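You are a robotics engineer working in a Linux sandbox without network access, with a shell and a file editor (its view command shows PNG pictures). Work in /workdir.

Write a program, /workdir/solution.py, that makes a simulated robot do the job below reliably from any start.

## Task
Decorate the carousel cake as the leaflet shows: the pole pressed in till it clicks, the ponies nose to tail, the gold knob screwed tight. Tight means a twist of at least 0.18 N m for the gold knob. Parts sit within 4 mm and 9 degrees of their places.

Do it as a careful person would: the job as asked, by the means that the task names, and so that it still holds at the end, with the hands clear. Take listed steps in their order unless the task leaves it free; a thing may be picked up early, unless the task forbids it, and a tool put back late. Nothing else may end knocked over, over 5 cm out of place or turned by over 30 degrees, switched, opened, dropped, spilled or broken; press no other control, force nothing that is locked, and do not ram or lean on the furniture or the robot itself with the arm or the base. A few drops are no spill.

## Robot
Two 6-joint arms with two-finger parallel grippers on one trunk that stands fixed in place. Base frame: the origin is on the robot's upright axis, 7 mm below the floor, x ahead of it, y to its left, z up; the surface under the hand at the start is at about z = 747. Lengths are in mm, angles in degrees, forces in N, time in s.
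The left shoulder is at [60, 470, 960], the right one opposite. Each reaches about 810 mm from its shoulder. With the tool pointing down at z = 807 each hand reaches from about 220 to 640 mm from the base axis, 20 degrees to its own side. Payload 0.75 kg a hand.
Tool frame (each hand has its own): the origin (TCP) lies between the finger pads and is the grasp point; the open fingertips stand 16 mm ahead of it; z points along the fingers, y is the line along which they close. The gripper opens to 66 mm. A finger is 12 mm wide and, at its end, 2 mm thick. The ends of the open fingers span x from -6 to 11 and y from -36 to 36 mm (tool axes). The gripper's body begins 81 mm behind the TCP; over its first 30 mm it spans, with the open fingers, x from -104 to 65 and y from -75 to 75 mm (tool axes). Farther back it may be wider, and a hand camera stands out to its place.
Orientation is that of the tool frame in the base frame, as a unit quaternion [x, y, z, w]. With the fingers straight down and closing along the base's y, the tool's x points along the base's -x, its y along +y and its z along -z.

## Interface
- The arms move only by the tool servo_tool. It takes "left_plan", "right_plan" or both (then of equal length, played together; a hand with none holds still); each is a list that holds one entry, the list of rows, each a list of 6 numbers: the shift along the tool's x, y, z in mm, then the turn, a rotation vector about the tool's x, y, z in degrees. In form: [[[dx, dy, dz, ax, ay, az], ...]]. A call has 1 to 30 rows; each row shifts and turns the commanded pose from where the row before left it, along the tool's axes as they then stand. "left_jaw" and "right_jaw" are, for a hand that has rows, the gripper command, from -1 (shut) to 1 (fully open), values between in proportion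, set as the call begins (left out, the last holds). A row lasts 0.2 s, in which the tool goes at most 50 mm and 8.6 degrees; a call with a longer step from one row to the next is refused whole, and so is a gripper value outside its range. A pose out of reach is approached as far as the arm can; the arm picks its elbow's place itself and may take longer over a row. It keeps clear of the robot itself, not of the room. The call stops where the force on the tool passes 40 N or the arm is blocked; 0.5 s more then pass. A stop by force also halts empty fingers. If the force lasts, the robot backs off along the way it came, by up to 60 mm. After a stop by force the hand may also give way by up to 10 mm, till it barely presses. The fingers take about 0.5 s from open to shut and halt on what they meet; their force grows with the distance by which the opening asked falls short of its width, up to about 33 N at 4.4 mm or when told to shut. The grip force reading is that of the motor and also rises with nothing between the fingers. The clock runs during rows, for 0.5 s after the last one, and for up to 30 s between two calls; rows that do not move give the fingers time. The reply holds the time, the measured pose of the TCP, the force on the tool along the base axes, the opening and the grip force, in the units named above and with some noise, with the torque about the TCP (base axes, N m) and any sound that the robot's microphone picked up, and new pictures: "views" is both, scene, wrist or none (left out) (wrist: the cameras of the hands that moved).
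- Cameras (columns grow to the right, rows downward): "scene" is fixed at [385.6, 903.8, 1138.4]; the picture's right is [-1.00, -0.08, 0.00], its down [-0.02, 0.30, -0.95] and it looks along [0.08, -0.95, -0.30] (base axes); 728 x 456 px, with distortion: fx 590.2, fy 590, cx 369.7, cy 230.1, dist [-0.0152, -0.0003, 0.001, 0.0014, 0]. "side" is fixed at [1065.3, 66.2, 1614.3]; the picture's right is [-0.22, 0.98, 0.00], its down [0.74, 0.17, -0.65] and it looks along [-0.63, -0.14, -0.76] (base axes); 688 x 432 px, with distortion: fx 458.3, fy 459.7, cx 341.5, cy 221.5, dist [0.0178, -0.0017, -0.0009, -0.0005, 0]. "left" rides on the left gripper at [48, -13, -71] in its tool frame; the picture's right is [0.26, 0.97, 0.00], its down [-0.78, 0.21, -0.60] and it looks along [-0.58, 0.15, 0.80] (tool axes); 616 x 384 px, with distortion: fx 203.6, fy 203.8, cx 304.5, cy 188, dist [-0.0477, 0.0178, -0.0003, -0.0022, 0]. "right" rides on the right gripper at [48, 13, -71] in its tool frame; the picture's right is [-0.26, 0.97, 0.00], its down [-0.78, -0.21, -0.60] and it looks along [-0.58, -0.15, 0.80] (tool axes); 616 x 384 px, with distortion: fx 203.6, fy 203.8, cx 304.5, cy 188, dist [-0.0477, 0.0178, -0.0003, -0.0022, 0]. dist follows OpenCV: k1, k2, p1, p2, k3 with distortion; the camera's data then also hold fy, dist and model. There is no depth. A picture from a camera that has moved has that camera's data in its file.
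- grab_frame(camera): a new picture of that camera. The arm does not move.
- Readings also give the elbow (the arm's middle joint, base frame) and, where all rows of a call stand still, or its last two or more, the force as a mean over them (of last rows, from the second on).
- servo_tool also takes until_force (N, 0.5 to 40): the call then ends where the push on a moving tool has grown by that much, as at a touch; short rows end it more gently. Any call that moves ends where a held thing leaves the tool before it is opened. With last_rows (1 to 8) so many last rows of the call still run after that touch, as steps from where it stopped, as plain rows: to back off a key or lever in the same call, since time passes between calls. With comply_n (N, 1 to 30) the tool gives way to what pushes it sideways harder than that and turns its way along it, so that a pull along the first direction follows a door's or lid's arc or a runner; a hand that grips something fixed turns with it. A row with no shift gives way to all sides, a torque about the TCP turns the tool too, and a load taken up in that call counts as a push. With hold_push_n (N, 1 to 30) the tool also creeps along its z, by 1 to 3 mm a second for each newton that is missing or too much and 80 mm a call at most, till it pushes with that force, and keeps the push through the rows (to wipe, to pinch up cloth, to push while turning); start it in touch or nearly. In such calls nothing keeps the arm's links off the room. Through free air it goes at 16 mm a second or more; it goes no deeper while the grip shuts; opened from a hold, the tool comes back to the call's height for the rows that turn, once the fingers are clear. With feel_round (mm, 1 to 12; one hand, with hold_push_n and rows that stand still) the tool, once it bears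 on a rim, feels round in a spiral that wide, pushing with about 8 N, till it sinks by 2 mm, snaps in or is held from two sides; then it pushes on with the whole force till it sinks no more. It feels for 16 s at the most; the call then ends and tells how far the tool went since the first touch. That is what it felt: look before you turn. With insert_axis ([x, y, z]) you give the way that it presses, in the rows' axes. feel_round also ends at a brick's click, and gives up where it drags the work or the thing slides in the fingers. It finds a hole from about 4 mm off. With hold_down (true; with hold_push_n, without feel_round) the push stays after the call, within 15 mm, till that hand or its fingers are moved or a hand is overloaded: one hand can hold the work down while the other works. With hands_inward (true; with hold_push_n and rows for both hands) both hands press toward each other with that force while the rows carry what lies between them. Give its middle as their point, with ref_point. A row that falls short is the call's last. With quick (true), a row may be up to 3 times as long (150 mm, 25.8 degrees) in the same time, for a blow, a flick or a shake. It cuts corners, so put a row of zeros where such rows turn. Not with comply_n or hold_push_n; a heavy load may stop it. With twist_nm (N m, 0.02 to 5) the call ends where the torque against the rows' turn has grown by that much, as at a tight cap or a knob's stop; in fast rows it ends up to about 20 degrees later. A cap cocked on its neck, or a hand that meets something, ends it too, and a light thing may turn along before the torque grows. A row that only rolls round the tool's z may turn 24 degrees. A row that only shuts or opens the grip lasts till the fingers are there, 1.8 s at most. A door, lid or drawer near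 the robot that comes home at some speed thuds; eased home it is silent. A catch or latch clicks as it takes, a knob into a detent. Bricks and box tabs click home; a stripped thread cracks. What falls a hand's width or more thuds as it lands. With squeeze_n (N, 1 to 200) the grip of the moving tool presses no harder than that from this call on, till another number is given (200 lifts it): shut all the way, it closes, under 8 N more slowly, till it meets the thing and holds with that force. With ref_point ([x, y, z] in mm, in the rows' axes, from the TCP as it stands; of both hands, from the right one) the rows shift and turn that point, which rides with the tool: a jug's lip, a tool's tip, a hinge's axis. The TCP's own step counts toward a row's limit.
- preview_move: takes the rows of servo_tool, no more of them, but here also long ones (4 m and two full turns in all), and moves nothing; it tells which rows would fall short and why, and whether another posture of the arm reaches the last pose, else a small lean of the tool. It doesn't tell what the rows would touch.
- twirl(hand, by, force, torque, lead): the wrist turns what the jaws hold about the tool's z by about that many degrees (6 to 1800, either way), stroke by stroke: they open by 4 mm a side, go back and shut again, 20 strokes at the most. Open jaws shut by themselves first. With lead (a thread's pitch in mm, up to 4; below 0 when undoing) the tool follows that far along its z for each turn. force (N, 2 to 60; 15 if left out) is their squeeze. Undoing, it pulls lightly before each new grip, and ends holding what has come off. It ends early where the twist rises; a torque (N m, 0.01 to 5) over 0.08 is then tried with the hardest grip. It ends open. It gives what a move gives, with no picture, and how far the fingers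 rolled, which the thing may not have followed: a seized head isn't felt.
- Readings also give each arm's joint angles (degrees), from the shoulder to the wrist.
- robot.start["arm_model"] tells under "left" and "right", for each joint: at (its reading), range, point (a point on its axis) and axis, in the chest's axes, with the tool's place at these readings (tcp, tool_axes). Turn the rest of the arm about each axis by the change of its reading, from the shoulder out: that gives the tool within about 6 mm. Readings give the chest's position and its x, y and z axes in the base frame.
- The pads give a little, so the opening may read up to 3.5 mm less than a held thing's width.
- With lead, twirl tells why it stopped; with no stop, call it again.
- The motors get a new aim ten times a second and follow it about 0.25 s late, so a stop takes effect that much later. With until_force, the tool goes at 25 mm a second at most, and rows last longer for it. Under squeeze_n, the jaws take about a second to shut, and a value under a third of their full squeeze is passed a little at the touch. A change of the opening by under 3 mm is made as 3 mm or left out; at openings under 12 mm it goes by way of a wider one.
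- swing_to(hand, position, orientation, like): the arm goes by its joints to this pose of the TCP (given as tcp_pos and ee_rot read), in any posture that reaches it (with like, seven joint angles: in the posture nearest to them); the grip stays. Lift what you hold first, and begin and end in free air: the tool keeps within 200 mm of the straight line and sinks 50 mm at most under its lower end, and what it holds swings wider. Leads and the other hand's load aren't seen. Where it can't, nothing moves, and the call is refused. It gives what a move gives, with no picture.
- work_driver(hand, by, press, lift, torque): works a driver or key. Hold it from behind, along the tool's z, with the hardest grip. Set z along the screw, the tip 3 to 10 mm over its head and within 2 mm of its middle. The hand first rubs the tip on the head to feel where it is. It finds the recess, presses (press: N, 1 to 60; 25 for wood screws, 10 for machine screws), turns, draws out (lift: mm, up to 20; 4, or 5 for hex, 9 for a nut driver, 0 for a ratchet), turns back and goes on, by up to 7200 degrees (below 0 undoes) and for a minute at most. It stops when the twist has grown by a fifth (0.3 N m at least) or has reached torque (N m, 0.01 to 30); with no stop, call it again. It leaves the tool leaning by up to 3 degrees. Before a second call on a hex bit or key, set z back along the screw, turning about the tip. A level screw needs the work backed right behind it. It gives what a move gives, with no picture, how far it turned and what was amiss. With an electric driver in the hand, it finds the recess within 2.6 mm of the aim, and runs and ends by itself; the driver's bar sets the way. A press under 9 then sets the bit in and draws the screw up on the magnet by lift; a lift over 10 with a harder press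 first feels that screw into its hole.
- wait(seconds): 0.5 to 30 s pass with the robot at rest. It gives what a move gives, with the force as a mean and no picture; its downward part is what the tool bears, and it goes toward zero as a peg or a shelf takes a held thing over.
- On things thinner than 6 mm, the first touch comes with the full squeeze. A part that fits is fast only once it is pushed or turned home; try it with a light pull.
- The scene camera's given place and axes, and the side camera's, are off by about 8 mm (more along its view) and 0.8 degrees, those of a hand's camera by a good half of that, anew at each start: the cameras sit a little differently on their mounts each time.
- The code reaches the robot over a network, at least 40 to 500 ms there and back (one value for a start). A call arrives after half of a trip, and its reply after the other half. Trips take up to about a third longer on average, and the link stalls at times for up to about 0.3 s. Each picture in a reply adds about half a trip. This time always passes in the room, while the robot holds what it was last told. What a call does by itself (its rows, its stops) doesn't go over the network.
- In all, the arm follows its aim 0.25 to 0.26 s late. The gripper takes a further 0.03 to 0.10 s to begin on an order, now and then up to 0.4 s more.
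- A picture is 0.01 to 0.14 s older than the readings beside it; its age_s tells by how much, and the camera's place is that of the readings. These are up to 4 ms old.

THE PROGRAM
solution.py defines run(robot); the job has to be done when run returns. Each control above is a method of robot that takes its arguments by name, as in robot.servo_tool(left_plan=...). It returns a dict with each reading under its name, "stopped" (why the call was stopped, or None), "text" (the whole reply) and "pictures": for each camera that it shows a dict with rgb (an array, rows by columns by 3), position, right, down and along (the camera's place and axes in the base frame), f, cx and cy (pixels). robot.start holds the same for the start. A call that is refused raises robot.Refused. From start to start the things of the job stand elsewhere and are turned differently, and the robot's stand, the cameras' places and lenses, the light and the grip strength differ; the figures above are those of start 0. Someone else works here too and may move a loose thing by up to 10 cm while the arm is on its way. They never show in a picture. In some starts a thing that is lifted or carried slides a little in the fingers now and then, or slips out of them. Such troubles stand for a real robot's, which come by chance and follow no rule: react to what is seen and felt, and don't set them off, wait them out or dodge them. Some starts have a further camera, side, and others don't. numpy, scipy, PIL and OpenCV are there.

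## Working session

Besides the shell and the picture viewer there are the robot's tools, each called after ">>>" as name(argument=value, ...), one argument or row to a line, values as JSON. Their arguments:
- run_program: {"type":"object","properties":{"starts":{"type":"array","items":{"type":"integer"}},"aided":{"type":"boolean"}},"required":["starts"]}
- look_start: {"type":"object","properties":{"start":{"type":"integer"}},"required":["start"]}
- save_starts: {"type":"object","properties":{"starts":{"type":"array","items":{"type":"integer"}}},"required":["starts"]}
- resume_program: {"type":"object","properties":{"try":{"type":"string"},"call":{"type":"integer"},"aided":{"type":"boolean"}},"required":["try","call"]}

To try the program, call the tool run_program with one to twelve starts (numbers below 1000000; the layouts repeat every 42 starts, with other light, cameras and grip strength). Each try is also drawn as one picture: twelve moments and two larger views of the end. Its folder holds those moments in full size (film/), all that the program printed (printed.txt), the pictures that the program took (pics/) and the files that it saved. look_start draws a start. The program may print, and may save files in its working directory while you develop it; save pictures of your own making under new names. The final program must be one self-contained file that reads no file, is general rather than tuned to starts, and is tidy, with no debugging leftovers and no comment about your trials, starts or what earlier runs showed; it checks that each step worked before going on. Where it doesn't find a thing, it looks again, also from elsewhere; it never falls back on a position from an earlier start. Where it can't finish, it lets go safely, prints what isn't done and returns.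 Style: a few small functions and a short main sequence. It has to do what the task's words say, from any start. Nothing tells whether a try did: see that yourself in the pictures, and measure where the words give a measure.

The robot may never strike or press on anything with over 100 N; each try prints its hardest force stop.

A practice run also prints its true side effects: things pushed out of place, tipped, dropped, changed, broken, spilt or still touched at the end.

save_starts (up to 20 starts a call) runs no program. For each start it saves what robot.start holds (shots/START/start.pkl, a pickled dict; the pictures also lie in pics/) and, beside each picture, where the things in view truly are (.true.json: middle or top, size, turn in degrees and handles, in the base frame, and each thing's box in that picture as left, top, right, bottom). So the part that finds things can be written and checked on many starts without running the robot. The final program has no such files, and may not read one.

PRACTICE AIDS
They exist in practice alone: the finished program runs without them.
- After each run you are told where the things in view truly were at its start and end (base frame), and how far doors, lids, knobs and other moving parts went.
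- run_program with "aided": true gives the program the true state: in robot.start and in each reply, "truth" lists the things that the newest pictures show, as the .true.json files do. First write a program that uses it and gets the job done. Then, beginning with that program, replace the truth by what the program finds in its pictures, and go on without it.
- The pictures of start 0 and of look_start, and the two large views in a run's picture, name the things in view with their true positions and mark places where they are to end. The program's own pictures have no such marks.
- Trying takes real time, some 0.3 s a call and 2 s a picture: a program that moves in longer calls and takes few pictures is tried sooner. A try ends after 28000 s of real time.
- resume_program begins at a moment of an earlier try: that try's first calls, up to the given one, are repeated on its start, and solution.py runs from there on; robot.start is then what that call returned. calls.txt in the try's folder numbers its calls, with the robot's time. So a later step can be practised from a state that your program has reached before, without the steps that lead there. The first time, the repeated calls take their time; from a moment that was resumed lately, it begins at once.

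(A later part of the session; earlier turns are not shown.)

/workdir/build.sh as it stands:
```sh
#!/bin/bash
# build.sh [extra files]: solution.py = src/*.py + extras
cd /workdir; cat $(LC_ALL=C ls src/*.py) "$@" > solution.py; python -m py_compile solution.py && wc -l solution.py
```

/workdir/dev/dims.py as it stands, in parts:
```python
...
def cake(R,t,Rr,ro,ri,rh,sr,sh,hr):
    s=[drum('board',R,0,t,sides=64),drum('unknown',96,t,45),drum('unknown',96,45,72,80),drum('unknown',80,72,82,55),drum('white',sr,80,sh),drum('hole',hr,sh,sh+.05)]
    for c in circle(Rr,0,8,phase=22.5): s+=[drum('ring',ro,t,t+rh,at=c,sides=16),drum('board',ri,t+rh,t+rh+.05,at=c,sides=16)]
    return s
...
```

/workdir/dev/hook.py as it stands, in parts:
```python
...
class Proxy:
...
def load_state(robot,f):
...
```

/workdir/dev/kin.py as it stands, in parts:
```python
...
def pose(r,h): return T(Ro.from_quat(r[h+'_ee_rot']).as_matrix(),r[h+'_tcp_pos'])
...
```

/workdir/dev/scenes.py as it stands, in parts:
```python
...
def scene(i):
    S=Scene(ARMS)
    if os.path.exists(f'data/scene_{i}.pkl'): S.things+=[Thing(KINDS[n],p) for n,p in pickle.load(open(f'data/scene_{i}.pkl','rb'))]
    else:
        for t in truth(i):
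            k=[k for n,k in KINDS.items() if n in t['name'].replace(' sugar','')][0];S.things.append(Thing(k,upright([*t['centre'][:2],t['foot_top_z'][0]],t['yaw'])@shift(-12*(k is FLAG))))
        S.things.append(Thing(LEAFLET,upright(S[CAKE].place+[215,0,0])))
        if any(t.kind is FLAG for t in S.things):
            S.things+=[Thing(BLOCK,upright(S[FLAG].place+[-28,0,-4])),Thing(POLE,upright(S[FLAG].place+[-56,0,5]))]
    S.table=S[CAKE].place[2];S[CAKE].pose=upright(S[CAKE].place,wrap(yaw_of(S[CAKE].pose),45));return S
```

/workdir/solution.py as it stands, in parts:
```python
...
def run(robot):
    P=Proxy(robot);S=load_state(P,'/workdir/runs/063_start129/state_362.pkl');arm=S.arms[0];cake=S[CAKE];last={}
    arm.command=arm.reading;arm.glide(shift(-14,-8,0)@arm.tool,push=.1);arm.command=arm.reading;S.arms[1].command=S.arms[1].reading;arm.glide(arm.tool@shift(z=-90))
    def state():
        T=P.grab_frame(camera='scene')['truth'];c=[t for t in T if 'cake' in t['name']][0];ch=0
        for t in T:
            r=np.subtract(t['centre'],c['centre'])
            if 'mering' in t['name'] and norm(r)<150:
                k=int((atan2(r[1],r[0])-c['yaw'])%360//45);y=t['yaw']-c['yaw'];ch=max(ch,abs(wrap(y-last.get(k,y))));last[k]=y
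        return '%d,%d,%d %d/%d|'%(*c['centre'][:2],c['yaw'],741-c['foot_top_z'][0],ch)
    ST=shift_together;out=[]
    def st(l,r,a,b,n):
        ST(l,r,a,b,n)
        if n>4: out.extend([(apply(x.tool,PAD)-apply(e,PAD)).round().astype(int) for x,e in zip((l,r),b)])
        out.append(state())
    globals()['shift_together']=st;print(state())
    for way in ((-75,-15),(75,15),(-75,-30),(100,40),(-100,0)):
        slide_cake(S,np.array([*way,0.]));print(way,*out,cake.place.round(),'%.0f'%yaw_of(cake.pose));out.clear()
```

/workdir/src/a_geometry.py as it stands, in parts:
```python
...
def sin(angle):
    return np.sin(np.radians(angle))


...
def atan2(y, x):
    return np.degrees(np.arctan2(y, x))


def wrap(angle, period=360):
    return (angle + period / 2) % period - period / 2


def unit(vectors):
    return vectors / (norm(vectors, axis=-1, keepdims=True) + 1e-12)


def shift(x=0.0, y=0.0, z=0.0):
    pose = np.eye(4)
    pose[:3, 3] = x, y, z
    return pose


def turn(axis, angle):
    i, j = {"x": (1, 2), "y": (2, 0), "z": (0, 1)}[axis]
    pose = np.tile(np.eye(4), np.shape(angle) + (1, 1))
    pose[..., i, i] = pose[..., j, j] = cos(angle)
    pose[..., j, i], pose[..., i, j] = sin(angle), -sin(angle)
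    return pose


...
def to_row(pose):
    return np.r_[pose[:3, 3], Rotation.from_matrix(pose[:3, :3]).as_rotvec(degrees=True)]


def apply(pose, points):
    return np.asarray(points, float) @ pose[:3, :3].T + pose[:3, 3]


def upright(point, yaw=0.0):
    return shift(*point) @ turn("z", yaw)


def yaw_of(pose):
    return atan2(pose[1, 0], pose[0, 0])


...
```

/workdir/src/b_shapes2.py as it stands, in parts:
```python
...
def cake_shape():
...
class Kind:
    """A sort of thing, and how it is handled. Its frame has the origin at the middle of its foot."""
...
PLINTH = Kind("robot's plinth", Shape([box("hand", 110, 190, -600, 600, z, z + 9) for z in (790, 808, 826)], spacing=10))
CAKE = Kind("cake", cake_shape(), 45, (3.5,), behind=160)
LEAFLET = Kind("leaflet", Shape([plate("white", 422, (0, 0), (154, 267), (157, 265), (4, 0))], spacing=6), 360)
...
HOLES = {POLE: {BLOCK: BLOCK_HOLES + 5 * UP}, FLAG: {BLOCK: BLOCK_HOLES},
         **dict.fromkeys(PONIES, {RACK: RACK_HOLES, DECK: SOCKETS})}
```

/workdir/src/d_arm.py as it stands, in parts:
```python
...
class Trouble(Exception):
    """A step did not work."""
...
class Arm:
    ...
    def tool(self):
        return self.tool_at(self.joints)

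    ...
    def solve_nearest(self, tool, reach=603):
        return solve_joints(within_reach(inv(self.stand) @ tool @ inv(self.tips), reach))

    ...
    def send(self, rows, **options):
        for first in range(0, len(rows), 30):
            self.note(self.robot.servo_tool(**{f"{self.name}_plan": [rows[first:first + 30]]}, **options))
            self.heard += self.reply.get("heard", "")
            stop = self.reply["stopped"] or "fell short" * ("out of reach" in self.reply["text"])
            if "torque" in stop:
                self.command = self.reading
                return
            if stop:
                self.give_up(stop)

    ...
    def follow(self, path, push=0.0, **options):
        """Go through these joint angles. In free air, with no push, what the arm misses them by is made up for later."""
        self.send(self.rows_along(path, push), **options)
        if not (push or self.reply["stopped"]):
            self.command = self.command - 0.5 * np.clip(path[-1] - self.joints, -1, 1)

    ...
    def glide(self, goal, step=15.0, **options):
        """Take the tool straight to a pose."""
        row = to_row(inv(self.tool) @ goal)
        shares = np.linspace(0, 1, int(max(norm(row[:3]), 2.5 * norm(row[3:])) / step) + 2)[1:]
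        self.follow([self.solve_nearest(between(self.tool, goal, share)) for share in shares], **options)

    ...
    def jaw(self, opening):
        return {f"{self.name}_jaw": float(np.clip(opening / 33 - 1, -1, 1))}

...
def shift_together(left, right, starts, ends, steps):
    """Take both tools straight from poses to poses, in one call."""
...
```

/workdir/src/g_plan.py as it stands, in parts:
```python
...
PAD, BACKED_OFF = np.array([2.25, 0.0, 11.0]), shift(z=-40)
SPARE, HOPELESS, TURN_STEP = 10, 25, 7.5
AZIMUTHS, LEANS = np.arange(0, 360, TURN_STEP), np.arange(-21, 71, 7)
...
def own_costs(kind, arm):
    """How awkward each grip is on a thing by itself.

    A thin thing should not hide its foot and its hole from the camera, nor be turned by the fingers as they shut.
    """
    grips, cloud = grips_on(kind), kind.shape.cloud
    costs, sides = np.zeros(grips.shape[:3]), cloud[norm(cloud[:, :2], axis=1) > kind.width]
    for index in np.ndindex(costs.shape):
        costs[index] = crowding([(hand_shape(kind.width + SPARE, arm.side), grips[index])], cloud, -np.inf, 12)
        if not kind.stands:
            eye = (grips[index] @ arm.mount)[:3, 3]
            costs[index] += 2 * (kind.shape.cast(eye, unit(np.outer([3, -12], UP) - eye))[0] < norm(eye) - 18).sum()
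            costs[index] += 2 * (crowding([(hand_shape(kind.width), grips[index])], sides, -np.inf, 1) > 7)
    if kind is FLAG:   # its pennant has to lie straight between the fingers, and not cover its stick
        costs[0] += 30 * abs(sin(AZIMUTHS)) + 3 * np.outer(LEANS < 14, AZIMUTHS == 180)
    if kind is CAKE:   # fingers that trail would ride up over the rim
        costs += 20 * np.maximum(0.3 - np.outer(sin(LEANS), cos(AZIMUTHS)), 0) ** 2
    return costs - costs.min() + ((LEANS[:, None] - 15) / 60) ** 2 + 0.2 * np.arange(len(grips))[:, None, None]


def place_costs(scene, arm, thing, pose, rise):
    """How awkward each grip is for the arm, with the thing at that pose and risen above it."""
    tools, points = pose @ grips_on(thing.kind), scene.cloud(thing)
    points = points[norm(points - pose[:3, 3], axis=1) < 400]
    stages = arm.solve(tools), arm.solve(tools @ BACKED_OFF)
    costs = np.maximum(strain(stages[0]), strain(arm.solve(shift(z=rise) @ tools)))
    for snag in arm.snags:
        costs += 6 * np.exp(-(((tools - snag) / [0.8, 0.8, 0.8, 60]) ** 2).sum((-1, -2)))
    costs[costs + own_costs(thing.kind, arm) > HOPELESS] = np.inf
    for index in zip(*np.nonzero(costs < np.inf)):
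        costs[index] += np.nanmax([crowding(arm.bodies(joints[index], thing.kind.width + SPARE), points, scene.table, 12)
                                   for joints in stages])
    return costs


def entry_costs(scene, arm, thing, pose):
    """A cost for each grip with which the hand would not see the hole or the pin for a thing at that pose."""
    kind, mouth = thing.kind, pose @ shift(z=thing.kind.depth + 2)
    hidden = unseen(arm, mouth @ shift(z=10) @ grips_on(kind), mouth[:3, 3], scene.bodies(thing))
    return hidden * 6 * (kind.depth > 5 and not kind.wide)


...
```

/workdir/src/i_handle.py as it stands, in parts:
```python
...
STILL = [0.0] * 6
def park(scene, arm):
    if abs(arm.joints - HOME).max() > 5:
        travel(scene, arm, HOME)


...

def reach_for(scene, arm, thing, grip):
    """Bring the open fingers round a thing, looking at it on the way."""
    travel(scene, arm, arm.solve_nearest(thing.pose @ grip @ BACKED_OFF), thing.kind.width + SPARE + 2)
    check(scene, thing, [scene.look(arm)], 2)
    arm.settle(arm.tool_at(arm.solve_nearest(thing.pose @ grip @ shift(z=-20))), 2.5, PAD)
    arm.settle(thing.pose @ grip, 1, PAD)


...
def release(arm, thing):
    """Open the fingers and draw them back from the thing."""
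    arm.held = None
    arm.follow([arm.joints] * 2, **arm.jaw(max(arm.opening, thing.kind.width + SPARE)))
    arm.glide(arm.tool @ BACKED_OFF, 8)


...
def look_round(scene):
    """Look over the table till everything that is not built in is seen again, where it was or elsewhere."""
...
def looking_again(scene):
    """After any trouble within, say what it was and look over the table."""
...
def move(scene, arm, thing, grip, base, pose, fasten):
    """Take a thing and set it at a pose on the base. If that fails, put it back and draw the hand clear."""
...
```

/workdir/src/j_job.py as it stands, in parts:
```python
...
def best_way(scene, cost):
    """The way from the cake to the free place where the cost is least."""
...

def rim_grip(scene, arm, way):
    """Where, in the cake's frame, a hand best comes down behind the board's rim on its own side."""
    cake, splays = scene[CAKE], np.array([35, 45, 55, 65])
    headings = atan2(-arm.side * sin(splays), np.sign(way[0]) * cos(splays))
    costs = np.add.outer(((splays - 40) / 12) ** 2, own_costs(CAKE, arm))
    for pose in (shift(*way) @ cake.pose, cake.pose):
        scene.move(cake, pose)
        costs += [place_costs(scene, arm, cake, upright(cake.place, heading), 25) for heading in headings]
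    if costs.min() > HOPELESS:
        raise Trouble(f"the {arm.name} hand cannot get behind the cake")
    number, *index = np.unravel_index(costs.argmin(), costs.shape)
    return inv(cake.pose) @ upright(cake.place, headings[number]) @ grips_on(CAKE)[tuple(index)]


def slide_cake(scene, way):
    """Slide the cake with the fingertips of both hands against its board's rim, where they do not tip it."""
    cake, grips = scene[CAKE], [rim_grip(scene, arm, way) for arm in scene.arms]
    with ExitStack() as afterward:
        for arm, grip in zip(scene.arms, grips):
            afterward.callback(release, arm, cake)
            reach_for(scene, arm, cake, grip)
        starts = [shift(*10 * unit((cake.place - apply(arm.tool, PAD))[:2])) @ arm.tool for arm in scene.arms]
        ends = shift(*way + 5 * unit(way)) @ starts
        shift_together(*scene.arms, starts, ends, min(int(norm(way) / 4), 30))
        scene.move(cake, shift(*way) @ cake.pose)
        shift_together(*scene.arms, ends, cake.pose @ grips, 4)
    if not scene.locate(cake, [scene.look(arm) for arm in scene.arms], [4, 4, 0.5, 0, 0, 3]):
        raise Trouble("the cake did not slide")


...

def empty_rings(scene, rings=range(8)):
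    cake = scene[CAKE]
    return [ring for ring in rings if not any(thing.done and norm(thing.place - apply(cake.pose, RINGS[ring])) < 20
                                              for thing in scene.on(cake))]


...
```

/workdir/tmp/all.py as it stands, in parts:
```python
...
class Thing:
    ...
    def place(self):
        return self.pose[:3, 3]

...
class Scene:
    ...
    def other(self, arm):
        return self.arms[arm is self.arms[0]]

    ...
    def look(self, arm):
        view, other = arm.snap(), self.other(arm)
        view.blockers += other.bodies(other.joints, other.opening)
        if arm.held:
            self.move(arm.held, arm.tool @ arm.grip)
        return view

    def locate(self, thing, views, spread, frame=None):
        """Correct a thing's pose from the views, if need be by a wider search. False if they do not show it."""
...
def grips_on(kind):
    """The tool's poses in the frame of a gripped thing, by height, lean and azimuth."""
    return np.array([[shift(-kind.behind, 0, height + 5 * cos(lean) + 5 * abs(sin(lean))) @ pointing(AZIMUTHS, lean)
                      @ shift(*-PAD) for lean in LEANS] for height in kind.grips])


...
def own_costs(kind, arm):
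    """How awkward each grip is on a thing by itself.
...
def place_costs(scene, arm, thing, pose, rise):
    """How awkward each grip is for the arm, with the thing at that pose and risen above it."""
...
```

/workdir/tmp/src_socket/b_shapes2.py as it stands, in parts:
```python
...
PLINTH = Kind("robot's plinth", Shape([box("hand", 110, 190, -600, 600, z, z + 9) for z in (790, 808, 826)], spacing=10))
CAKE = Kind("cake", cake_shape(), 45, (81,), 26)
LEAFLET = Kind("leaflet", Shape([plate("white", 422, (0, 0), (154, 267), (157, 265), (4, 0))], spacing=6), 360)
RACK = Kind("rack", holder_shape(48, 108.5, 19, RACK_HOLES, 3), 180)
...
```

View /workdir/tmp/a.png

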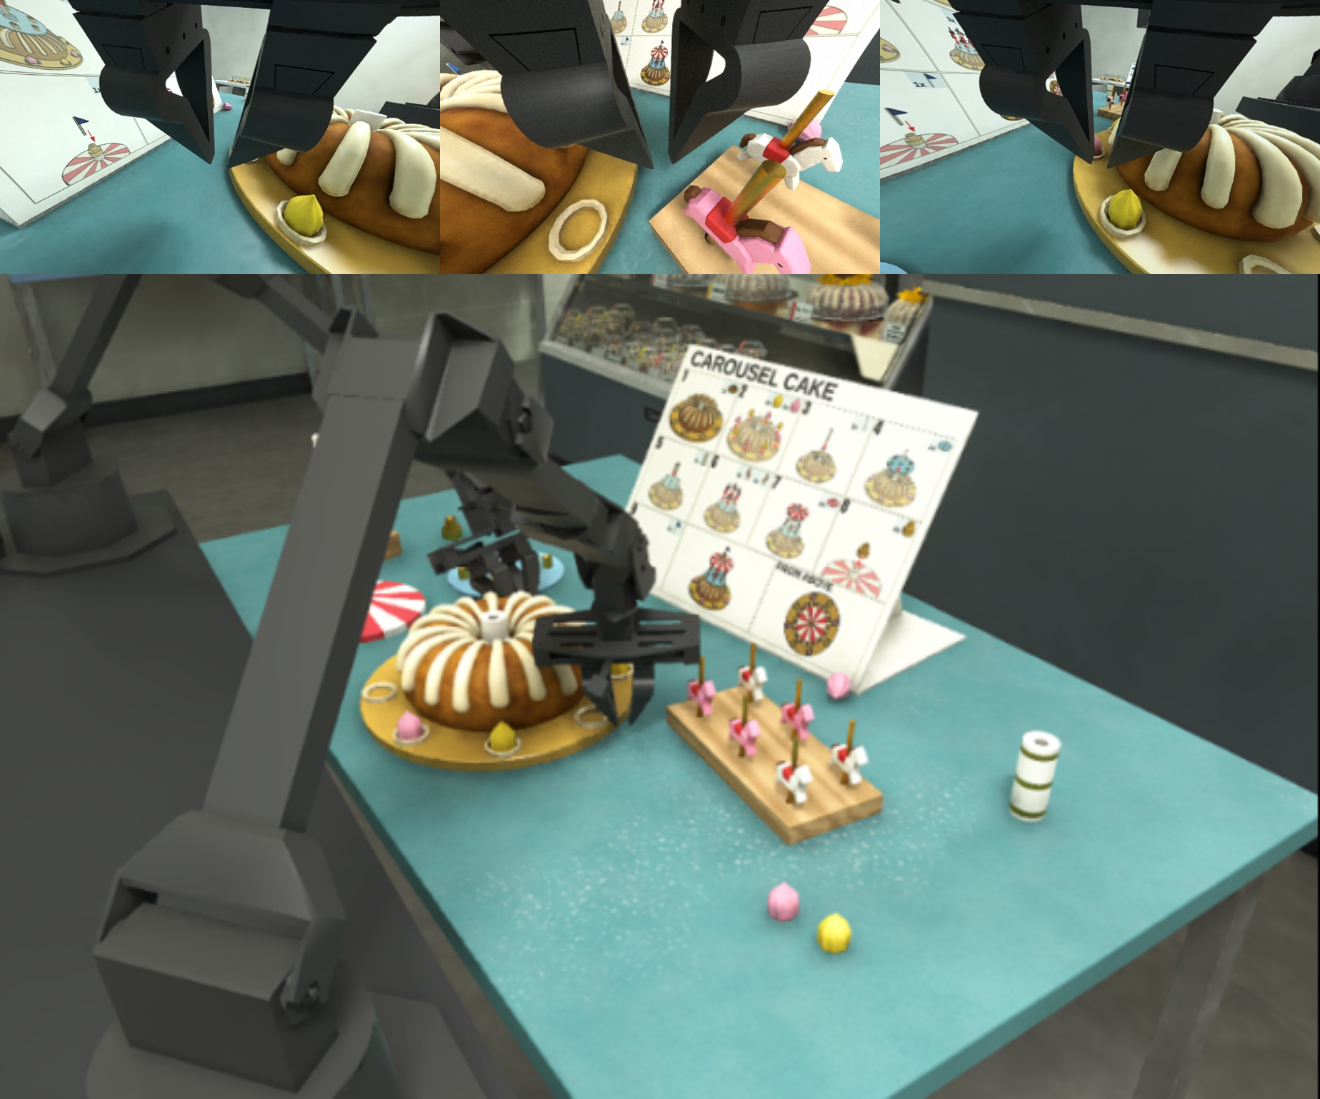

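```bash
cd /workdir && cp -r src tmp/src_rim && cp tmp/src_socket/{a_geometry,b_shapes2,d_arm,g_plan,i_handle,j_job}.py src/ && python - <<'EOF'
from dev.ed import sub
sub('src/b_shapes2*','360, (36,), 5, 14, spins','360, (36, 18), 5, 14, spins')
sub('src/g_*','''        costs += 30 * abs(sin(AZIMUTHS))''','''        costs[0] += 30 * abs(sin(AZIMUTHS))''')
sub('src/g_*','''    for index in zip(*np.nonzero(costs + own_costs(thing.kind, arm) < HOPELESS)):
''','''    costs[costs + own_costs(thing.kind, arm) > HOPELESS] = np.inf
    for index in zip(*np.nonzero(costs < np.inf)):
''')
EOF
cat > dev/slide_test.py <<'EOF'

def run(robot):
    P=Proxy(robot);S=load_state(P,'/workdir/runs/063_start129/state_362.pkl');arm=S.arms[0];cake=S[CAKE];last={}
    arm.command=arm.reading;arm.glide(shift(-14,-8,0)@arm.tool,push=.1);arm.command=arm.reading;S.arms[1].command=S.arms[1].reading;arm.glide(arm.tool@shift(z=-90))
    def state():
        T=P.grab_frame(camera='scene')['truth'];c=[t for t in T if 'cake' in t['name']][0];ch=0
        for t in T:
            r=np.subtract(t['centre'],c['centre'])
            if 'mering' in t['name'] and norm(r)<150:
                k=int((atan2(r[1],r[0])-c['yaw'])%360//45);y=t['yaw']-c['yaw'];ch=max(ch,abs(wrap(y-last.get(k,y))));last[k]=y
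        last['c']=np.array(c['centre'][:2]+[c['yaw']]);return '%d/%d'%(741-c['foot_top_z'][0],ch)
    def slide(way,roll,deep,gap):
        scene=S;start = upright(cake.place, atan2(way[1], way[0]))
        costs = np.array([own_costs(CAKE, arm) + place_costs(scene, arm, cake, start, 25)+ place_costs(scene, arm, cake, shift(*way) @ start, 25) for arm in scene.arms])
        costs[..., AZIMUTHS % 180 != 90] = np.inf
        number, *index = np.unravel_index(costs.argmin(), costs.shape)
        arm, grip = scene.arms[number], inv(cake.pose) @ start @ shift(z=80-deep)@turn('y',-roll)@shift(z=-80)@ grips_on(CAKE)[tuple(index)] @ shift(z=11)
        reach_for(scene, arm, cake, grip);arm.send([STILL], **arm.jaw(gap));state();c0=last['c'];out=[];u=unit(way);t0=cake.pose@grip;L=norm(way)+20
        for part in np.array_split(np.arange(4,L+1,4),4):
            arm.follow([arm.solve_nearest(shift(*u*d)@t0) for d in part],push=.1);out.append(state())
        e=inv(start)@arm.tool@inv(shift(*u*L)@t0)@start;lag=(apply(e,[L,0,80])-[L,0,80]).round().astype(int);rot=to_row(e)[3:].round().astype(int)
        arm.follow([arm.solve_nearest(shift(*u*(L+lag[0]-4))@t0)],push=.1);out.append(state())
        scene.move(cake, shift(*way) @ cake.pose);release(arm,cake);arm.glide(shift(z=100) @ arm.tool);out.append(state())
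        scene.move(cake,upright([*last['c'][:2]+[-2,2],cake.place[2]],yaw_of(cake.pose)))
        print(roll,deep,gap,arm.name[0],LEANS[index[1]],way[:2],(last['c']-c0).astype(int),*out,lag,rot)
    for roll,deep,gap in ((0,0,36),(9,0,35),(9,6,35),(14,6,37)):
        for way in ((-55,-10),(55,10))*2: slide(np.array([*way,0.]),roll,deep,gap)
EOF
./build.sh dev/hook.py dev/slide_test.py
```

```text
1845 solution.py
```

>>> resume_program(
  try="063_start129",
  call=359,
  aided=true,
)

```text
start 129: the program ran to its end; ended at 1025 s after 353 calls; force stops 0; side effects: fair meringue on the floor; picture: runs/069_start129/film.png
truly, at the start (base frame, mm): carousel ring cake middle [458.0, 52.0, 786.0], turned -87.0 degrees; carousel deck middle [520.0, 306.0, 749.0], turned -73.0 degrees; carousel barrel middle [697.0, -395.0, 777.0], turned -84.0 degrees; white sugar pony middle [582.0, -147.0, 786.0], turned -94.0 degrees; pink sugar pony middle [521.0, -221.0, 786.0], turned -94.0 degrees; white sugar pony middle [571.0, -302.0, 786.0], turned -94.0 degrees; pink sugar pony middle [576.0, -224.0, 786.0], turned -94.0 degrees; white sugar pony middle [516.0, -299.0, 786.0], turned -94.0 degrees; pink sugar pony middle [526.0, -143.0, 786.0], turned -94.0 degrees; striped canopy middle [325.0, 296.0, 759.0], turned -86.0 degrees; blue flag middle [402.0, 449.0, 772.0], turned -68.0 degrees; pink meringue middle [443.0, -385.0, 755.0], turned 180.0 degrees; yellow meringue middle [441.0, -169.0, 755.0], turned -134.0 degrees; pink meringue middle [283.0, -387.0, 755.0], turned 44.0 degrees; yellow meringue middle [258.0, -30.0, 755.0], turned 52.0 degrees; pink meringue middle [414.0, -284.0, 755.0], turned 89.0 degrees
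truly, at the end (base frame, mm): carousel ring cake middle [430.0, 7.0, 786.0], turned -98.0 degrees; carousel deck middle [520.0, 306.0, 749.0], turned -73.0 degrees; carousel barrel middle [697.0, -395.0, 777.0], turned -84.0 degrees; white sugar pony middle [582.0, -147.0, 786.0], turned -94.0 degrees; pink sugar pony middle [521.0, -221.0, 786.0], turned -94.0 degrees; white sugar pony middle [571.0, -303.0, 786.0], turned -94.0 degrees; pink sugar pony middle [576.0, -225.0, 786.0], turned -94.0 degrees; white sugar pony middle [516.0, -299.0, 786.0], turned -94.0 degrees; pink sugar pony middle [526.0, -143.0, 786.0], turned -94.0 degrees; striped canopy middle [325.0, 296.0, 759.0], turned -86.0 degrees; blue flag middle [402.0, 449.0, 772.0], turned -68.0 degrees; pink meringue middle [443.0, -385.0, 755.0], turned 180.0 degrees; yellow meringue middle [538.0, -25.0, 763.0], turned 150.0 degrees; pink meringue middle [680.0, -162.0, 752.0], turned -80.0 degrees; yellow meringue middle [369.0, -98.0, 767.0], turned -61.0 degrees; pink meringue middle [550.0, 121.0, 752.0], turned -122.0 degrees
0 0 36 l 21 [-55. -10.] [-53  -8   0] 0/0 0/0 0/0 0/0 0/0 0/0 [-17  -4   0] [0 1 1]
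0 0 36 l 14 [55. 10.] [51  5 -1] 0/0 0/0 0/1 1/7 0/5 0/1 [-20 -10   0] [ 0  1 -1]
0 0 36 l 21 [-55. -10.] [-55  -9  -1] 0/0 0/1 0/1 0/1 0/0 0/0 [-15  -3   1] [0 1 1]
0 0 36 l 14 [55. 10.] [51  3 -1] 0/0 0/1 0/1 1/3 0/3 0/0 [-19 -10   1] [ 0  1 -1]
9 0 35 l 21 [-55. -10.] [-52  -9   0] 0/1 0/1 0/1 0/1 0/0 0/0 [-19  -4   2] [0 1 1]
9 0 35 l 14 [55. 10.] [52  7  0] 0/0 0/1 0/1 0/1 0/0 0/0 [-19 -11   1] [ 0  1 -1]
9 0 35 l 21 [-55. -10.] [-53  -9   0] 0/1 0/1 0/0 0/1 0/0 0/0 [-19  -3   1] [0 1 1]
9 0 35 l 14 [55. 10.] [53  9  1] 0/0 0/1 0/1 0/1 0/0 0/0 [-17  -9   1] [ 0  1 -1]
9 6 35 l 21 [-55. -10.] [-54 -10  -1] 0/0 0/0 0/1 0/1 0/0 0/0 [-18  -5   1] [0 1 1]
9 6 35 l 14 [55. 10.] [54  3 -1] 1/2 1/16 1/2 1/11 0/2 0/0 [-18 -11   2] [-1  1 -1]
9 6 35 l 21 [-55. -10.] [-53 -10   0] 0/0 0/0 0/1 0/1 0/0 0/0 [-19  -3   2] [0 1 2]
9 6 35 l 14 [55. 10.] [59  5 -1] 2/4 1/9 0/15 2/1 1/22 0/1 [-12  -9   1] [ 0  0 -1]
14 6 37 l 21 [-55. -10.] [-47  -4  -2] 0/12 0/1 0/1 0/1 2/7 0/0 [-25  -8   0] [0 1 2]
14 6 37 l 14 [55. 10.] [51  2 -1] 2/1 5/4 9/33 12/136 4/4 0/63 [-18 -10   1] [ 0  1 -2]
14 6 37 l 21 [-55. -10.] [-53  -5   0] 0/1 0/3 0/2 0/2 1/1 0/1 [-20  -8   0] [0 1 2]
14 6 37 l 14 [55. 10.] [51  3 -1] 3/1 6/3 7/18 11/7 3/2 0/38 [-19  -8   1] [ 0  1 -1]
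```

```bash
cd /workdir && ./lg 069_start129 | grep "settle 1" | cut -c1-60 | paste - - ; ./lg 069_start129 | grep "locate cake" | awk '{print $6,$8,$9,$10,$16}' | paste - - - -; ls runs/069_start129/film
```

```text
[371] settle 1 calls 3 err [0.1 -0.0 0.6]	[394] settle 1 calls 4 err [0.5 0.5 -0.4]
[414] settle 1 calls 1 err [0.2 0.1 1.3]	[436] settle 1 calls 3 err [0.3 -0.2 -1.6]
[456] settle 1 calls 1 err [0.0 -0.1 0.1]	[477] settle 1 calls 2 err [0.0 -0.5 -0.2]
[497] settle 1 calls 1 err [0.0 0.6 -0.0]	[517] settle 1 calls 1 err [-0.2 0.0 -0.8]
[537] settle 1 calls 1 err [0.1 0.2 0.8]	[557] settle 1 calls 1 err [-0.8 -0.1 0.2]
[578] settle 1 calls 1 err [-0.4 -0.6 -0.5]	[598] settle 1 calls 1 err [-0.4 0.1 -0.3]
[624] settle 1 calls 7 err [-0.7 0.0 0.2]	[648] settle 1 calls 5 err [0.8 -0.1 0.1]
[673] settle 1 calls 6 err [-0.8 -0.1 0.2]	[699] settle 1 calls 7 err [0.3 -0.4 0.0]
0.8 [-2.6 -1.2 -1.6] 737.5]	0.8 [-0.7 0.8 -1.6] 737.5]	0.9 [-0.6 0.0 -1.5] 737.5]	0.9 [-0.4 0.3 -1.4] 737.7]
0.9 [-0.2 1.2 -1.6] 737.5]	0.8 [-0.8 0.1 -1.6] 737.5]	0.9 [-0.5 0.4 -1.3] 737.8]	0.8 [-0.5 0.2 -1.5] 737.6]
0.9 [-0.4 -0.1 -1.5] 737.6]	0.9 [-0.3 0.7 -1.6] 737.5]	0.9 [-0.4 0.7 -1.4] 737.6]	0.8 [0.4 0.7 -1.8] 737.3]
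0.8 [0.0 0.1 -1.3] 737.8]	0.8 [-0.1 0.8 -1.5] 737.6]	0.9 [-0.9 0.7 -1.1] 738.]	0.7 [0.2 0.4 -1.7] 737.4]
00_657s.png
01_768s.png
02_827s.png
03_872s.png
04_908s.png
05_936s.png
06_959s.png
07_973s.png
08_991s.png
09_1012s.png
10_1018s.png
11_1025s.png
```

```bash
cd /workdir && tail -18 runs/069_start129/calls.txt | tr '\n' ';' | sed 's/servo_tool/S/g; s/grab_frame/G/g'; python - <<'EOF'
import cv2,numpy as np
r='runs/069_start129/'
ims=[cv2.resize(cv2.imread(r+f'film/{n}.png')[110:270,130:370],None,fx=2.2,fy=2.2,interpolation=cv2.INTER_CUBIC) for n in ('09_1012s','10_1018s')]
cv2.imwrite('tmp/a.png',np.hstack(ims))
EOF
ls runs/069_start129/pics | tail -16 | tr '\n' ' '
```

```text
695 1010.4 s S;696 1011.2 s S;697 1012.0 s S;698 1012.1 s G;699 1013.8 s S;700 1013.9 s G;701 1015.8 s S;702 1015.9 s G;703 1017.6 s S;704 1017.7 s G;705 1019.2 s S;706 1019.3 s G;707 1020.2 s S;708 1020.3 s G;709 1021.4 s S;710 1023.2 s S;711 1025.2 s S;712 1025.3 s G;730_left.json 730_left.png 740_scene.json 740_scene.png 742_scene.json 742_scene.png 744_scene.json 744_scene.png 746_scene.json 746_scene.png 748_scene.json 748_scene.png 750_scene.json 750_scene.png 754_scene.json 754_scene.png 
```

```bash
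cd /workdir && python - <<'EOF'
import cv2,numpy as np
r='runs/069_start129/pics/'
ims=[cv2.resize(cv2.imread(r+f'{n}_scene.png')[210:350,280:500],None,fx=2.4,fy=2.4,interpolation=cv2.INTER_CUBIC) for n in (740,748)]
cv2.imwrite('tmp/a.png',np.hstack(ims))
EOF
```

```text
(no output)
```

View /workdir/tmp/a.png

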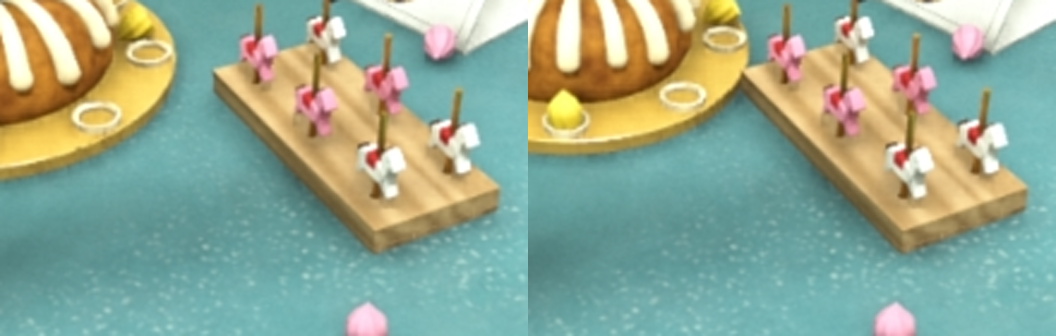

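```bash
cd /workdir && python - <<'EOF'
import cv2,numpy as np
r='runs/069_start129/pics/'
ims=[cv2.resize(cv2.imread(r+f'{n}_scene.png')[130:290,190:385],None,fx=2.4,fy=2.4,interpolation=cv2.INTER_CUBIC) for n in (748,754)]
cv2.imwrite('tmp/a.png',np.hstack(ims))
EOF
cat runs/069_start129/pics/748_scene.json | head -c 400
```

```text
{"position": [75.9, -823.1, 1274.4], "right": [0.8551, -0.5184, 0.0], "down": [-0.2634, -0.4344, -0.8614], "along": [0.4466, 0.7366, -0.508], "f": 572.8, "cx": 369.7, "cy": 230.1, "fy": 572.7, "dist": [-0.0152, -0.0003, 0.001, 0.0014, 0], "model": "radial", "age_s": 0.112}
```

View /workdir/tmp/a.png

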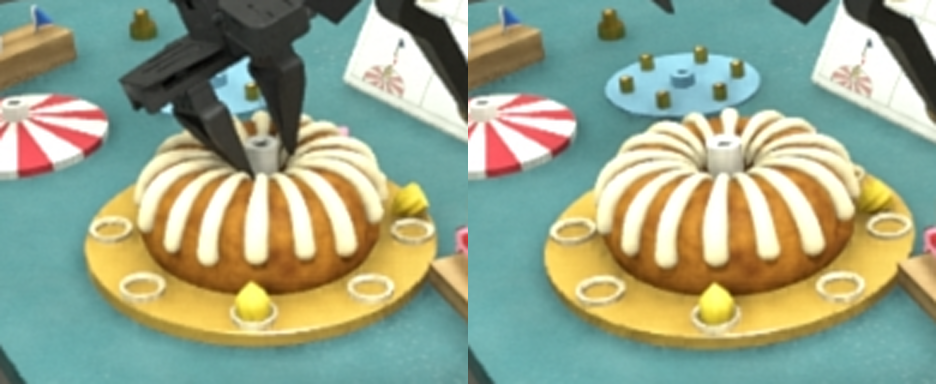

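```bash
cd /workdir && cp tmp/src_rim/*.py src/ && python - <<'EOF'
from dev.ed import sub
sub('src/b_shapes2*','CAKE = Kind("cake", cake_shape(), 45, (3.5,), behind=160)','''CAKE = Kind("cake", cake_shape(), 45, (81,), 26)
RIM = Kind("cake board's rim", CAKE.shape, 45, (3.5,), behind=160)''')
sub('src/g_*','if kind is CAKE:   #','if kind is RIM:    #')
sub('src/g_*','''        if not kind.stands:
            eye''','''        if kind in HOLES:
            eye''')
s=open('src/j_job.py').read()
a=s.index('def rim_grip');b=s.index('def empty_rings')
s=s[:a]+'''def sliding_grip(scene, arm, kind, way, heading):
    """The cost of the best grip of that kind to slide the cake that way with, and that grip in the cake's frame."""
    cake, costs = scene[CAKE], own_costs(kind, arm)
    for pose in (shift(*way) @ cake.pose, cake.pose):
        scene.move(cake, pose)
        costs = costs + place_costs(scene, arm, cake, upright(cake.place, heading), 25, kind)
    grip = grips_on(kind).reshape(-1, 4, 4)[costs.argmin()]
    return costs.min(), arm, inv(cake.pose) @ upright(cake.place, heading) @ grip


def best_of(options):
    cost, arm, grip = min(options, key=lambda option: option[0])
    if cost > HOPELESS:
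        raise Trouble("no hand can slide the cake")
    return arm, grip


def pull_cake(scene, way):
    """Draw the cake nearer, its socket caged between the broad parts of the fingers. It creeps along them."""
    cake, way = scene[CAKE], way / np.ceil(norm(way) / 60)
    arm, grip = best_of(sliding_grip(scene, arm, CAKE, way, atan2(way[1], way[0])) for arm in scene.arms)
    park(scene, scene.other(arm))
    try:
        reach_for(scene, arm, cake, grip @ shift(z=11))
        arm.send([STILL], **arm.jaw(CAKE.width + 7))
        start = arm.tool
        arm.glide(shift(*way + 20 * unit(way)) @ start, 4, push=0.1)
        scene.move(cake, shift(*(arm.tool - start)[:2, 3] - 3 * unit(way)[:2]) @ cake.pose)
        arm.glide(shift(*-4 * unit(way)) @ arm.tool, push=0.1)
    finally:
        release(arm, cake)
    arm.glide(shift(z=100) @ arm.tool)
    return [scene.look(arm)]


def push_cake(scene, way):
    """Push the cake away with the fingertips of both hands against its board's rim, where they do not tip it."""
    cake = scene[CAKE]
    grips = [best_of(sliding_grip(scene, arm, RIM, way, -arm.side * splay) for splay in (40, 50))[1] for arm in scene.arms]
    park(scene, scene.arms[1])
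    with ExitStack() as afterward:
        for arm, grip in zip(scene.arms, grips):
            afterward.callback(release, arm, cake)
            reach_for(scene, arm, cake, grip, SPARE)
        starts = [shift(*10 * unit((cake.place - apply(arm.tool, PAD))[:2])) @ arm.tool for arm in scene.arms]
        ends = shift(*way + 5 * unit(way)) @ starts
        shift_together(*scene.arms, starts, ends, min(int(norm(way) / 4), 30))
        scene.move(cake, shift(*way) @ cake.pose)
        shift_together(*scene.arms, ends, cake.pose @ grips, 4)
    return [scene.look(arm) for arm in scene.arms]


def place_cake(scene, cost):
    """Slide the cake to where the cost is least."""
    look_round(scene)
    for _ in range(6):
        way = best_way(scene, cost)
        if norm(way) > 12:
            with looking_again(scene):
                slide_cake(scene, way)


def slide_cake(scene, way):
    views = pull_cake(scene, way) if way[0] < 0 else push_cake(scene, way)
    if not scene.locate(scene[CAKE], views, [4, 4, 0.5, 0, 0, 3]):
        raise Trouble("the cake did not slide")


'''+s[b:]
open('src/j_job.py','w').write(s)
sub('src/g_*','''def place_costs(scene, arm, thing, pose, rise):''','''def place_costs(scene, arm, thing, pose, rise, kind=None):''')
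s=open('src/g_plan.py').read();a=s.index('def place_costs');b=s.index('def entry_costs')
s=s[:a]+s[a:b].replace('thing.kind','kind').replace('    tools, points =','    kind = kind or thing.kind\n    tools, points =')+s[b:]
s=s.replace('''    if kind is RIM: ''','''    if kind is CAKE:   # one finger goes before its socket and one behind
        costs[..., AZIMUTHS % 180 != 90] = np.inf
    if kind is RIM: ''');open('src/g_plan.py','w').write(s)
sub('src/i_*','def reach_for(scene, arm, thing, grip):','def reach_for(scene, arm, thing, grip, opening=None):')
sub('src/i_*','BACKED_OFF), thing.kind.width + SPARE + 2)','BACKED_OFF), opening or thing.kind.width + SPARE + 2)')
sub('src/j_*','afterward.callback(release, arm, cake)','afterward.callback(release, arm, Thing(RIM, cake.pose))')
EOF
cat > dev/slide_test.py <<'EOF'

def run(robot):
    P=Proxy(robot);S=load_state(P,'/workdir/runs/063_start129/state_362.pkl');arm=S.arms[0];cake=S[CAKE];last={}
    arm.command=arm.reading;arm.glide(shift(-14,-8,0)@arm.tool,push=.1);arm.command=arm.reading;S.arms[1].command=S.arms[1].reading;arm.glide(arm.tool@shift(z=-90))
    def state():
        T=P.grab_frame(camera='scene')['truth'];c=[t for t in T if 'cake' in t['name']][0];ch=0
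        for t in T:
            r=np.subtract(t['centre'],c['centre'])
            if 'mering' in t['name'] and norm(r)<150:
                k=int((atan2(r[1],r[0])-c['yaw'])%360//45);y=t['yaw']-c['yaw'];ch=max(ch,abs(wrap(y-last.get(k,y))));last[k]=y
        return '%d,%d,%d %d/%d|'%(*c['centre'][:2],c['yaw'],741-c['foot_top_z'][0],ch)
    ST=shift_together;out=[]
    def st(l,r,a,b,n):
        ST(l,r,a,b,n)
        if n>4: out.extend([(apply(x.tool,PAD)-apply(e,PAD)).round().astype(int) for x,e in zip((l,r),b)]);out.append(state())
    globals()['shift_together']=st;print(state())
    for way in ((-40,0),(-40,0),(80,10),(-45,-10),(-40,-10),(85,35),(-40,10),(-40,0),(80,-20),(-55,0),(55,0),(-45,0),(-45,0)):
        slide_cake(S,np.array([*way,0.]));print(way,*out,state(),cake.place[:2].round(),'%.0f'%yaw_of(cake.pose));out.clear()
EOF
./build.sh dev/hook.py dev/slide_test.py
```

```text
1892 solution.py
```

>>> resume_program(
  try="063_start129",
  call=359,
  aided=true,
)

```text
start 129: the program ran to its end; ended at 996 s after 223 calls; force stops 0; side effects: none; picture: runs/070_start129/film.png
truly, at the start (base frame, mm): carousel ring cake middle [458.0, 52.0, 786.0], turned -87.0 degrees; carousel deck middle [520.0, 306.0, 749.0], turned -73.0 degrees; carousel barrel middle [697.0, -395.0, 777.0], turned -84.0 degrees; white sugar pony middle [582.0, -147.0, 786.0], turned -94.0 degrees; pink sugar pony middle [521.0, -221.0, 786.0], turned -94.0 degrees; white sugar pony middle [571.0, -302.0, 786.0], turned -94.0 degrees; pink sugar pony middle [576.0, -224.0, 786.0], turned -94.0 degrees; white sugar pony middle [516.0, -299.0, 786.0], turned -94.0 degrees; pink sugar pony middle [526.0, -143.0, 786.0], turned -94.0 degrees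; striped canopy middle [325.0, 296.0, 759.0], turned -86.0 degrees; blue flag middle [402.0, 449.0, 772.0], turned -68.0 degrees; pink meringue middle [443.0, -385.0, 755.0], turned 180.0 degrees; yellow meringue middle [441.0, -169.0, 755.0], turned -134.0 degrees; pink meringue middle [283.0, -387.0, 755.0], turned 44.0 degrees; yellow meringue middle [258.0, -30.0, 755.0], turned 52.0 degrees; pink meringue middle [414.0, -284.0, 755.0], turned 89.0 degrees
truly, at the end (base frame, mm): carousel ring cake middle [293.0, 67.0, 786.0], turned -87.0 degrees; carousel deck middle [520.0, 306.0, 749.0], turned -73.0 degrees; carousel barrel middle [697.0, -395.0, 777.0], turned -84.0 degrees; white sugar pony middle [582.0, -147.0, 786.0], turned -94.0 degrees; pink sugar pony middle [521.0, -221.0, 786.0], turned -94.0 degrees; white sugar pony middle [571.0, -302.0, 786.0], turned -94.0 degrees; pink sugar pony middle [576.0, -224.0, 786.0], turned -94.0 degrees; white sugar pony middle [516.0, -299.0, 786.0], turned -94.0 degrees; pink sugar pony middle [526.0, -143.0, 786.0], turned -94.0 degrees; striped canopy middle [323.0, 303.0, 759.0], turned -88.0 degrees; blue flag middle [402.0, 449.0, 772.0], turned -68.0 degrees; pink meringue middle [443.0, -385.0, 755.0], turned 180.0 degrees; yellow meringue middle [418.0, 31.0, 769.0], turned -91.0 degrees; pink meringue middle [680.0, -162.0, 752.0], turned -80.0 degrees; yellow meringue middle [254.0, -49.0, 767.0], turned -36.0 degrees; pink meringue middle [404.0, 120.0, 767.0], turned -49.0 degrees
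427,33,-89 0/0|
(-40, 0) 386,37,-89 0/1| [383.  39.] 2
(-40, 0) 343,39,-88 0/1| [341.  41.] 2
(80, 10) [-5  4 -2] [-7 -2 -1] 417,51,-89 2/0| 417,50,-89 0/0| [413.  54.] 1
(-45, -10) 375,41,-90 0/2| [373.  43.] 1
(-40, -10) 334,32,-90 0/1| [332.  34.] 0
(85, 35) [-4  3  0] [-7 -2  1] 413,68,-90 3/1| 413,67,-90 0/6| [409.  71.] 0
(-40, 10) 369,81,-89 0/16| [366.  83.] 1
(-40, 0) 325,82,-89 0/1| [323.  85.] 1
(80, -20) [-5  3  0] [-3 -2 -2] 396,61,-89 5/34| 396,62,-88 0/35| [392.  65.] 2
(-55, 0) 340,64,-88 0/6| [338.  66.] 2
(55, 0) [-8  5 -1] [-5 -3  0] 387,65,-88 1/5| 388,65,-88 0/1| [385.  69.] 3
(-45, 0) 340,66,-87 0/2| [337.  69.] 3
(-45, 0) 293,67,-87 0/1| [291.  69.] 3
```

```bash
cd /workdir && cat > dev/slide_test.py <<'EOF'

def run(robot):
    P=Proxy(robot);S=load_state(P,'/workdir/runs/063_start129/state_362.pkl');arm=S.arms[0];cake=S[CAKE];last={}
    arm.command=arm.reading;arm.glide(shift(-14,-8,0)@arm.tool,push=.1);arm.command=arm.reading;S.arms[1].command=S.arms[1].reading;arm.glide(arm.tool@shift(z=-90))
    def state():
        T=P.grab_frame(camera='scene')['truth'];c=[t for t in T if 'cake' in t['name']][0];M={}
        for t in T:
            r=np.subtract(t['centre'],c['centre'])
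            if 'mering' in t['name'] and norm(r)<150: M[int(atan2(r[1],r[0])%360)]=t['centre'][2]-767
        last['M']=sorted(M);last['c']=c
        return '%d:%d,%d t%g m'%(c['centre'][0],c['foot_top_z'][0]-741,c['foot_top_z'][1]-831,c['tilt'])+','.join('%d'%M[k] for k in sorted(M))
    state();print(last)
    slide_cake(S,np.array([-55,-10,0.]))
    for number in (0,1):
        way=np.array([55,10,0.]);u=unit(way);arm=S.arms[number];park(S,S.other(arm));start=upright(cake.place,10)
        _,_,grip=sliding_grip(S,arm,CAKE,way,10);grip=inv(cake.pose)@start@shift(z=74)@turn('y',-13)@shift(z=-80)@inv(start)@cake.pose@grip@shift(z=11)
        reach_for(S,arm,cake,grip,44);t0=cake.pose@grip
        for a,b in ((0,20),(20,44),(44,68)):
            arm.follow([arm.solve_nearest(shift(*u*d)@t0) for d in range(a+4,b+1,4)],push=.1);out=[state()]
            for w in (1,3): P.wait(seconds=w);out.append(state())
            print(arm.name,b,*out,sep=' | ')
        arm.glide(shift(*-4*u)@arm.tool,push=.1);S.move(cake,shift(*(arm.tool-t0)[:2,3])@cake.pose);release(arm,cake);arm.glide(shift(z=100) @ arm.tool);S.locate(cake,[S.look(arm)],[4,4,.5,0,0,3]);print(state())
        if not number: slide_cake(S,np.array([-50,-5,0.]))
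EOF
./build.sh dev/hook.py dev/slide_test.py
```

```text
1897 solution.py
```

>>> resume_program(
  try="063_start129",
  call=359,
  aided=true,
)

```text
start 129: the program ran to its end; ended at 788 s after 98 calls; force stops 0; side effects: fair meringue on the floor; picture: runs/071_start129/film.png
truly, at the start (base frame, mm): carousel ring cake middle [458.0, 52.0, 786.0], turned -87.0 degrees; carousel deck middle [520.0, 306.0, 749.0], turned -73.0 degrees; carousel barrel middle [697.0, -395.0, 777.0], turned -84.0 degrees; white sugar pony middle [582.0, -147.0, 786.0], turned -94.0 degrees; pink sugar pony middle [521.0, -221.0, 786.0], turned -94.0 degrees; white sugar pony middle [571.0, -302.0, 786.0], turned -94.0 degrees; pink sugar pony middle [576.0, -224.0, 786.0], turned -94.0 degrees; white sugar pony middle [516.0, -299.0, 786.0], turned -94.0 degrees; pink sugar pony middle [526.0, -143.0, 786.0], turned -94.0 degrees; striped canopy middle [325.0, 296.0, 759.0], turned -86.0 degrees; blue flag middle [402.0, 449.0, 772.0], turned -68.0 degrees; pink meringue middle [443.0, -385.0, 755.0], turned 180.0 degrees; yellow meringue middle [441.0, -169.0, 755.0], turned -134.0 degrees; pink meringue middle [283.0, -387.0, 755.0], turned 44.0 degrees; yellow meringue middle [258.0, -30.0, 755.0], turned 52.0 degrees; pink meringue middle [414.0, -284.0, 755.0], turned 89.0 degrees
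truly, at the end (base frame, mm): carousel ring cake middle [413.0, 42.0, 786.0], turned -85.0 degrees; carousel deck middle [520.0, 306.0, 749.0], turned -73.0 degrees; carousel barrel middle [697.0, -395.0, 777.0], turned -84.0 degrees; white sugar pony middle [582.0, -147.0, 786.0], turned -94.0 degrees; pink sugar pony middle [521.0, -221.0, 786.0], turned -94.0 degrees; white sugar pony middle [571.0, -302.0, 786.0], turned -94.0 degrees; pink sugar pony middle [576.0, -224.0, 786.0], turned -94.0 degrees; white sugar pony middle [516.0, -299.0, 786.0], turned -94.0 degrees; pink sugar pony middle [526.0, -143.0, 786.0], turned -94.0 degrees; striped canopy middle [325.0, 296.0, 759.0], turned -86.0 degrees; blue flag middle [402.0, 449.0, 772.0], turned -68.0 degrees; pink meringue middle [443.0, -385.0, 755.0], turned 180.0 degrees; yellow meringue middle [603.0, -101.0, 751.0], turned 94.0 degrees; pink meringue middle [680.0, -162.0, 752.0], turned -80.0 degrees; yellow meringue middle [373.0, -74.0, 764.0], turned -99.0 degrees; yellow meringue middle [454.0, -431.0, 755.0], turned -80.0 degrees
{'M': [23, 248, 338], 'c': {'name': 'carousel ring cake', 'centre': [427.0, 33.0, 786.0], 'size': [284.0, 284.0, 90.0], 'yaw': -89.0, 'tilt': 0, 'foot_top_z': [741.0, 831.0]}}
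left | 20 | 377:-6,3 t1 m3,0,3 | 378:-9,4 t2 m2,0,2 | 380:-9,4 t2 m-1,0,2
left | 44 | 395:-7,3 t2 m-3,0,2 | 396:-12,6 t3 m-3,0,1 | 399:-11,6 t3 m1,1,4
left | 68 | 419:-7,3 t2 m-4,0,-2 | 423:-6,3 t1 m-2 | 424:-15,8 t3 m-3
421:0,0 t0 m-2
right | 20 | 379:-9,4 t2 m-3 | 379:-19,10 t5 m-3 | 379:-23,12 t5 m-3
right | 44 | 391:-24,13 t6 m-3 | 392:-28,14 t7 m-3 | 392:-28,14 t7 m-3
right | 68 | 411:-24,12 t6 m-3 | 413:-21,11 t5 m-3 | 416:-13,6 t3 m-3
413:0,0 t0 m-3
```

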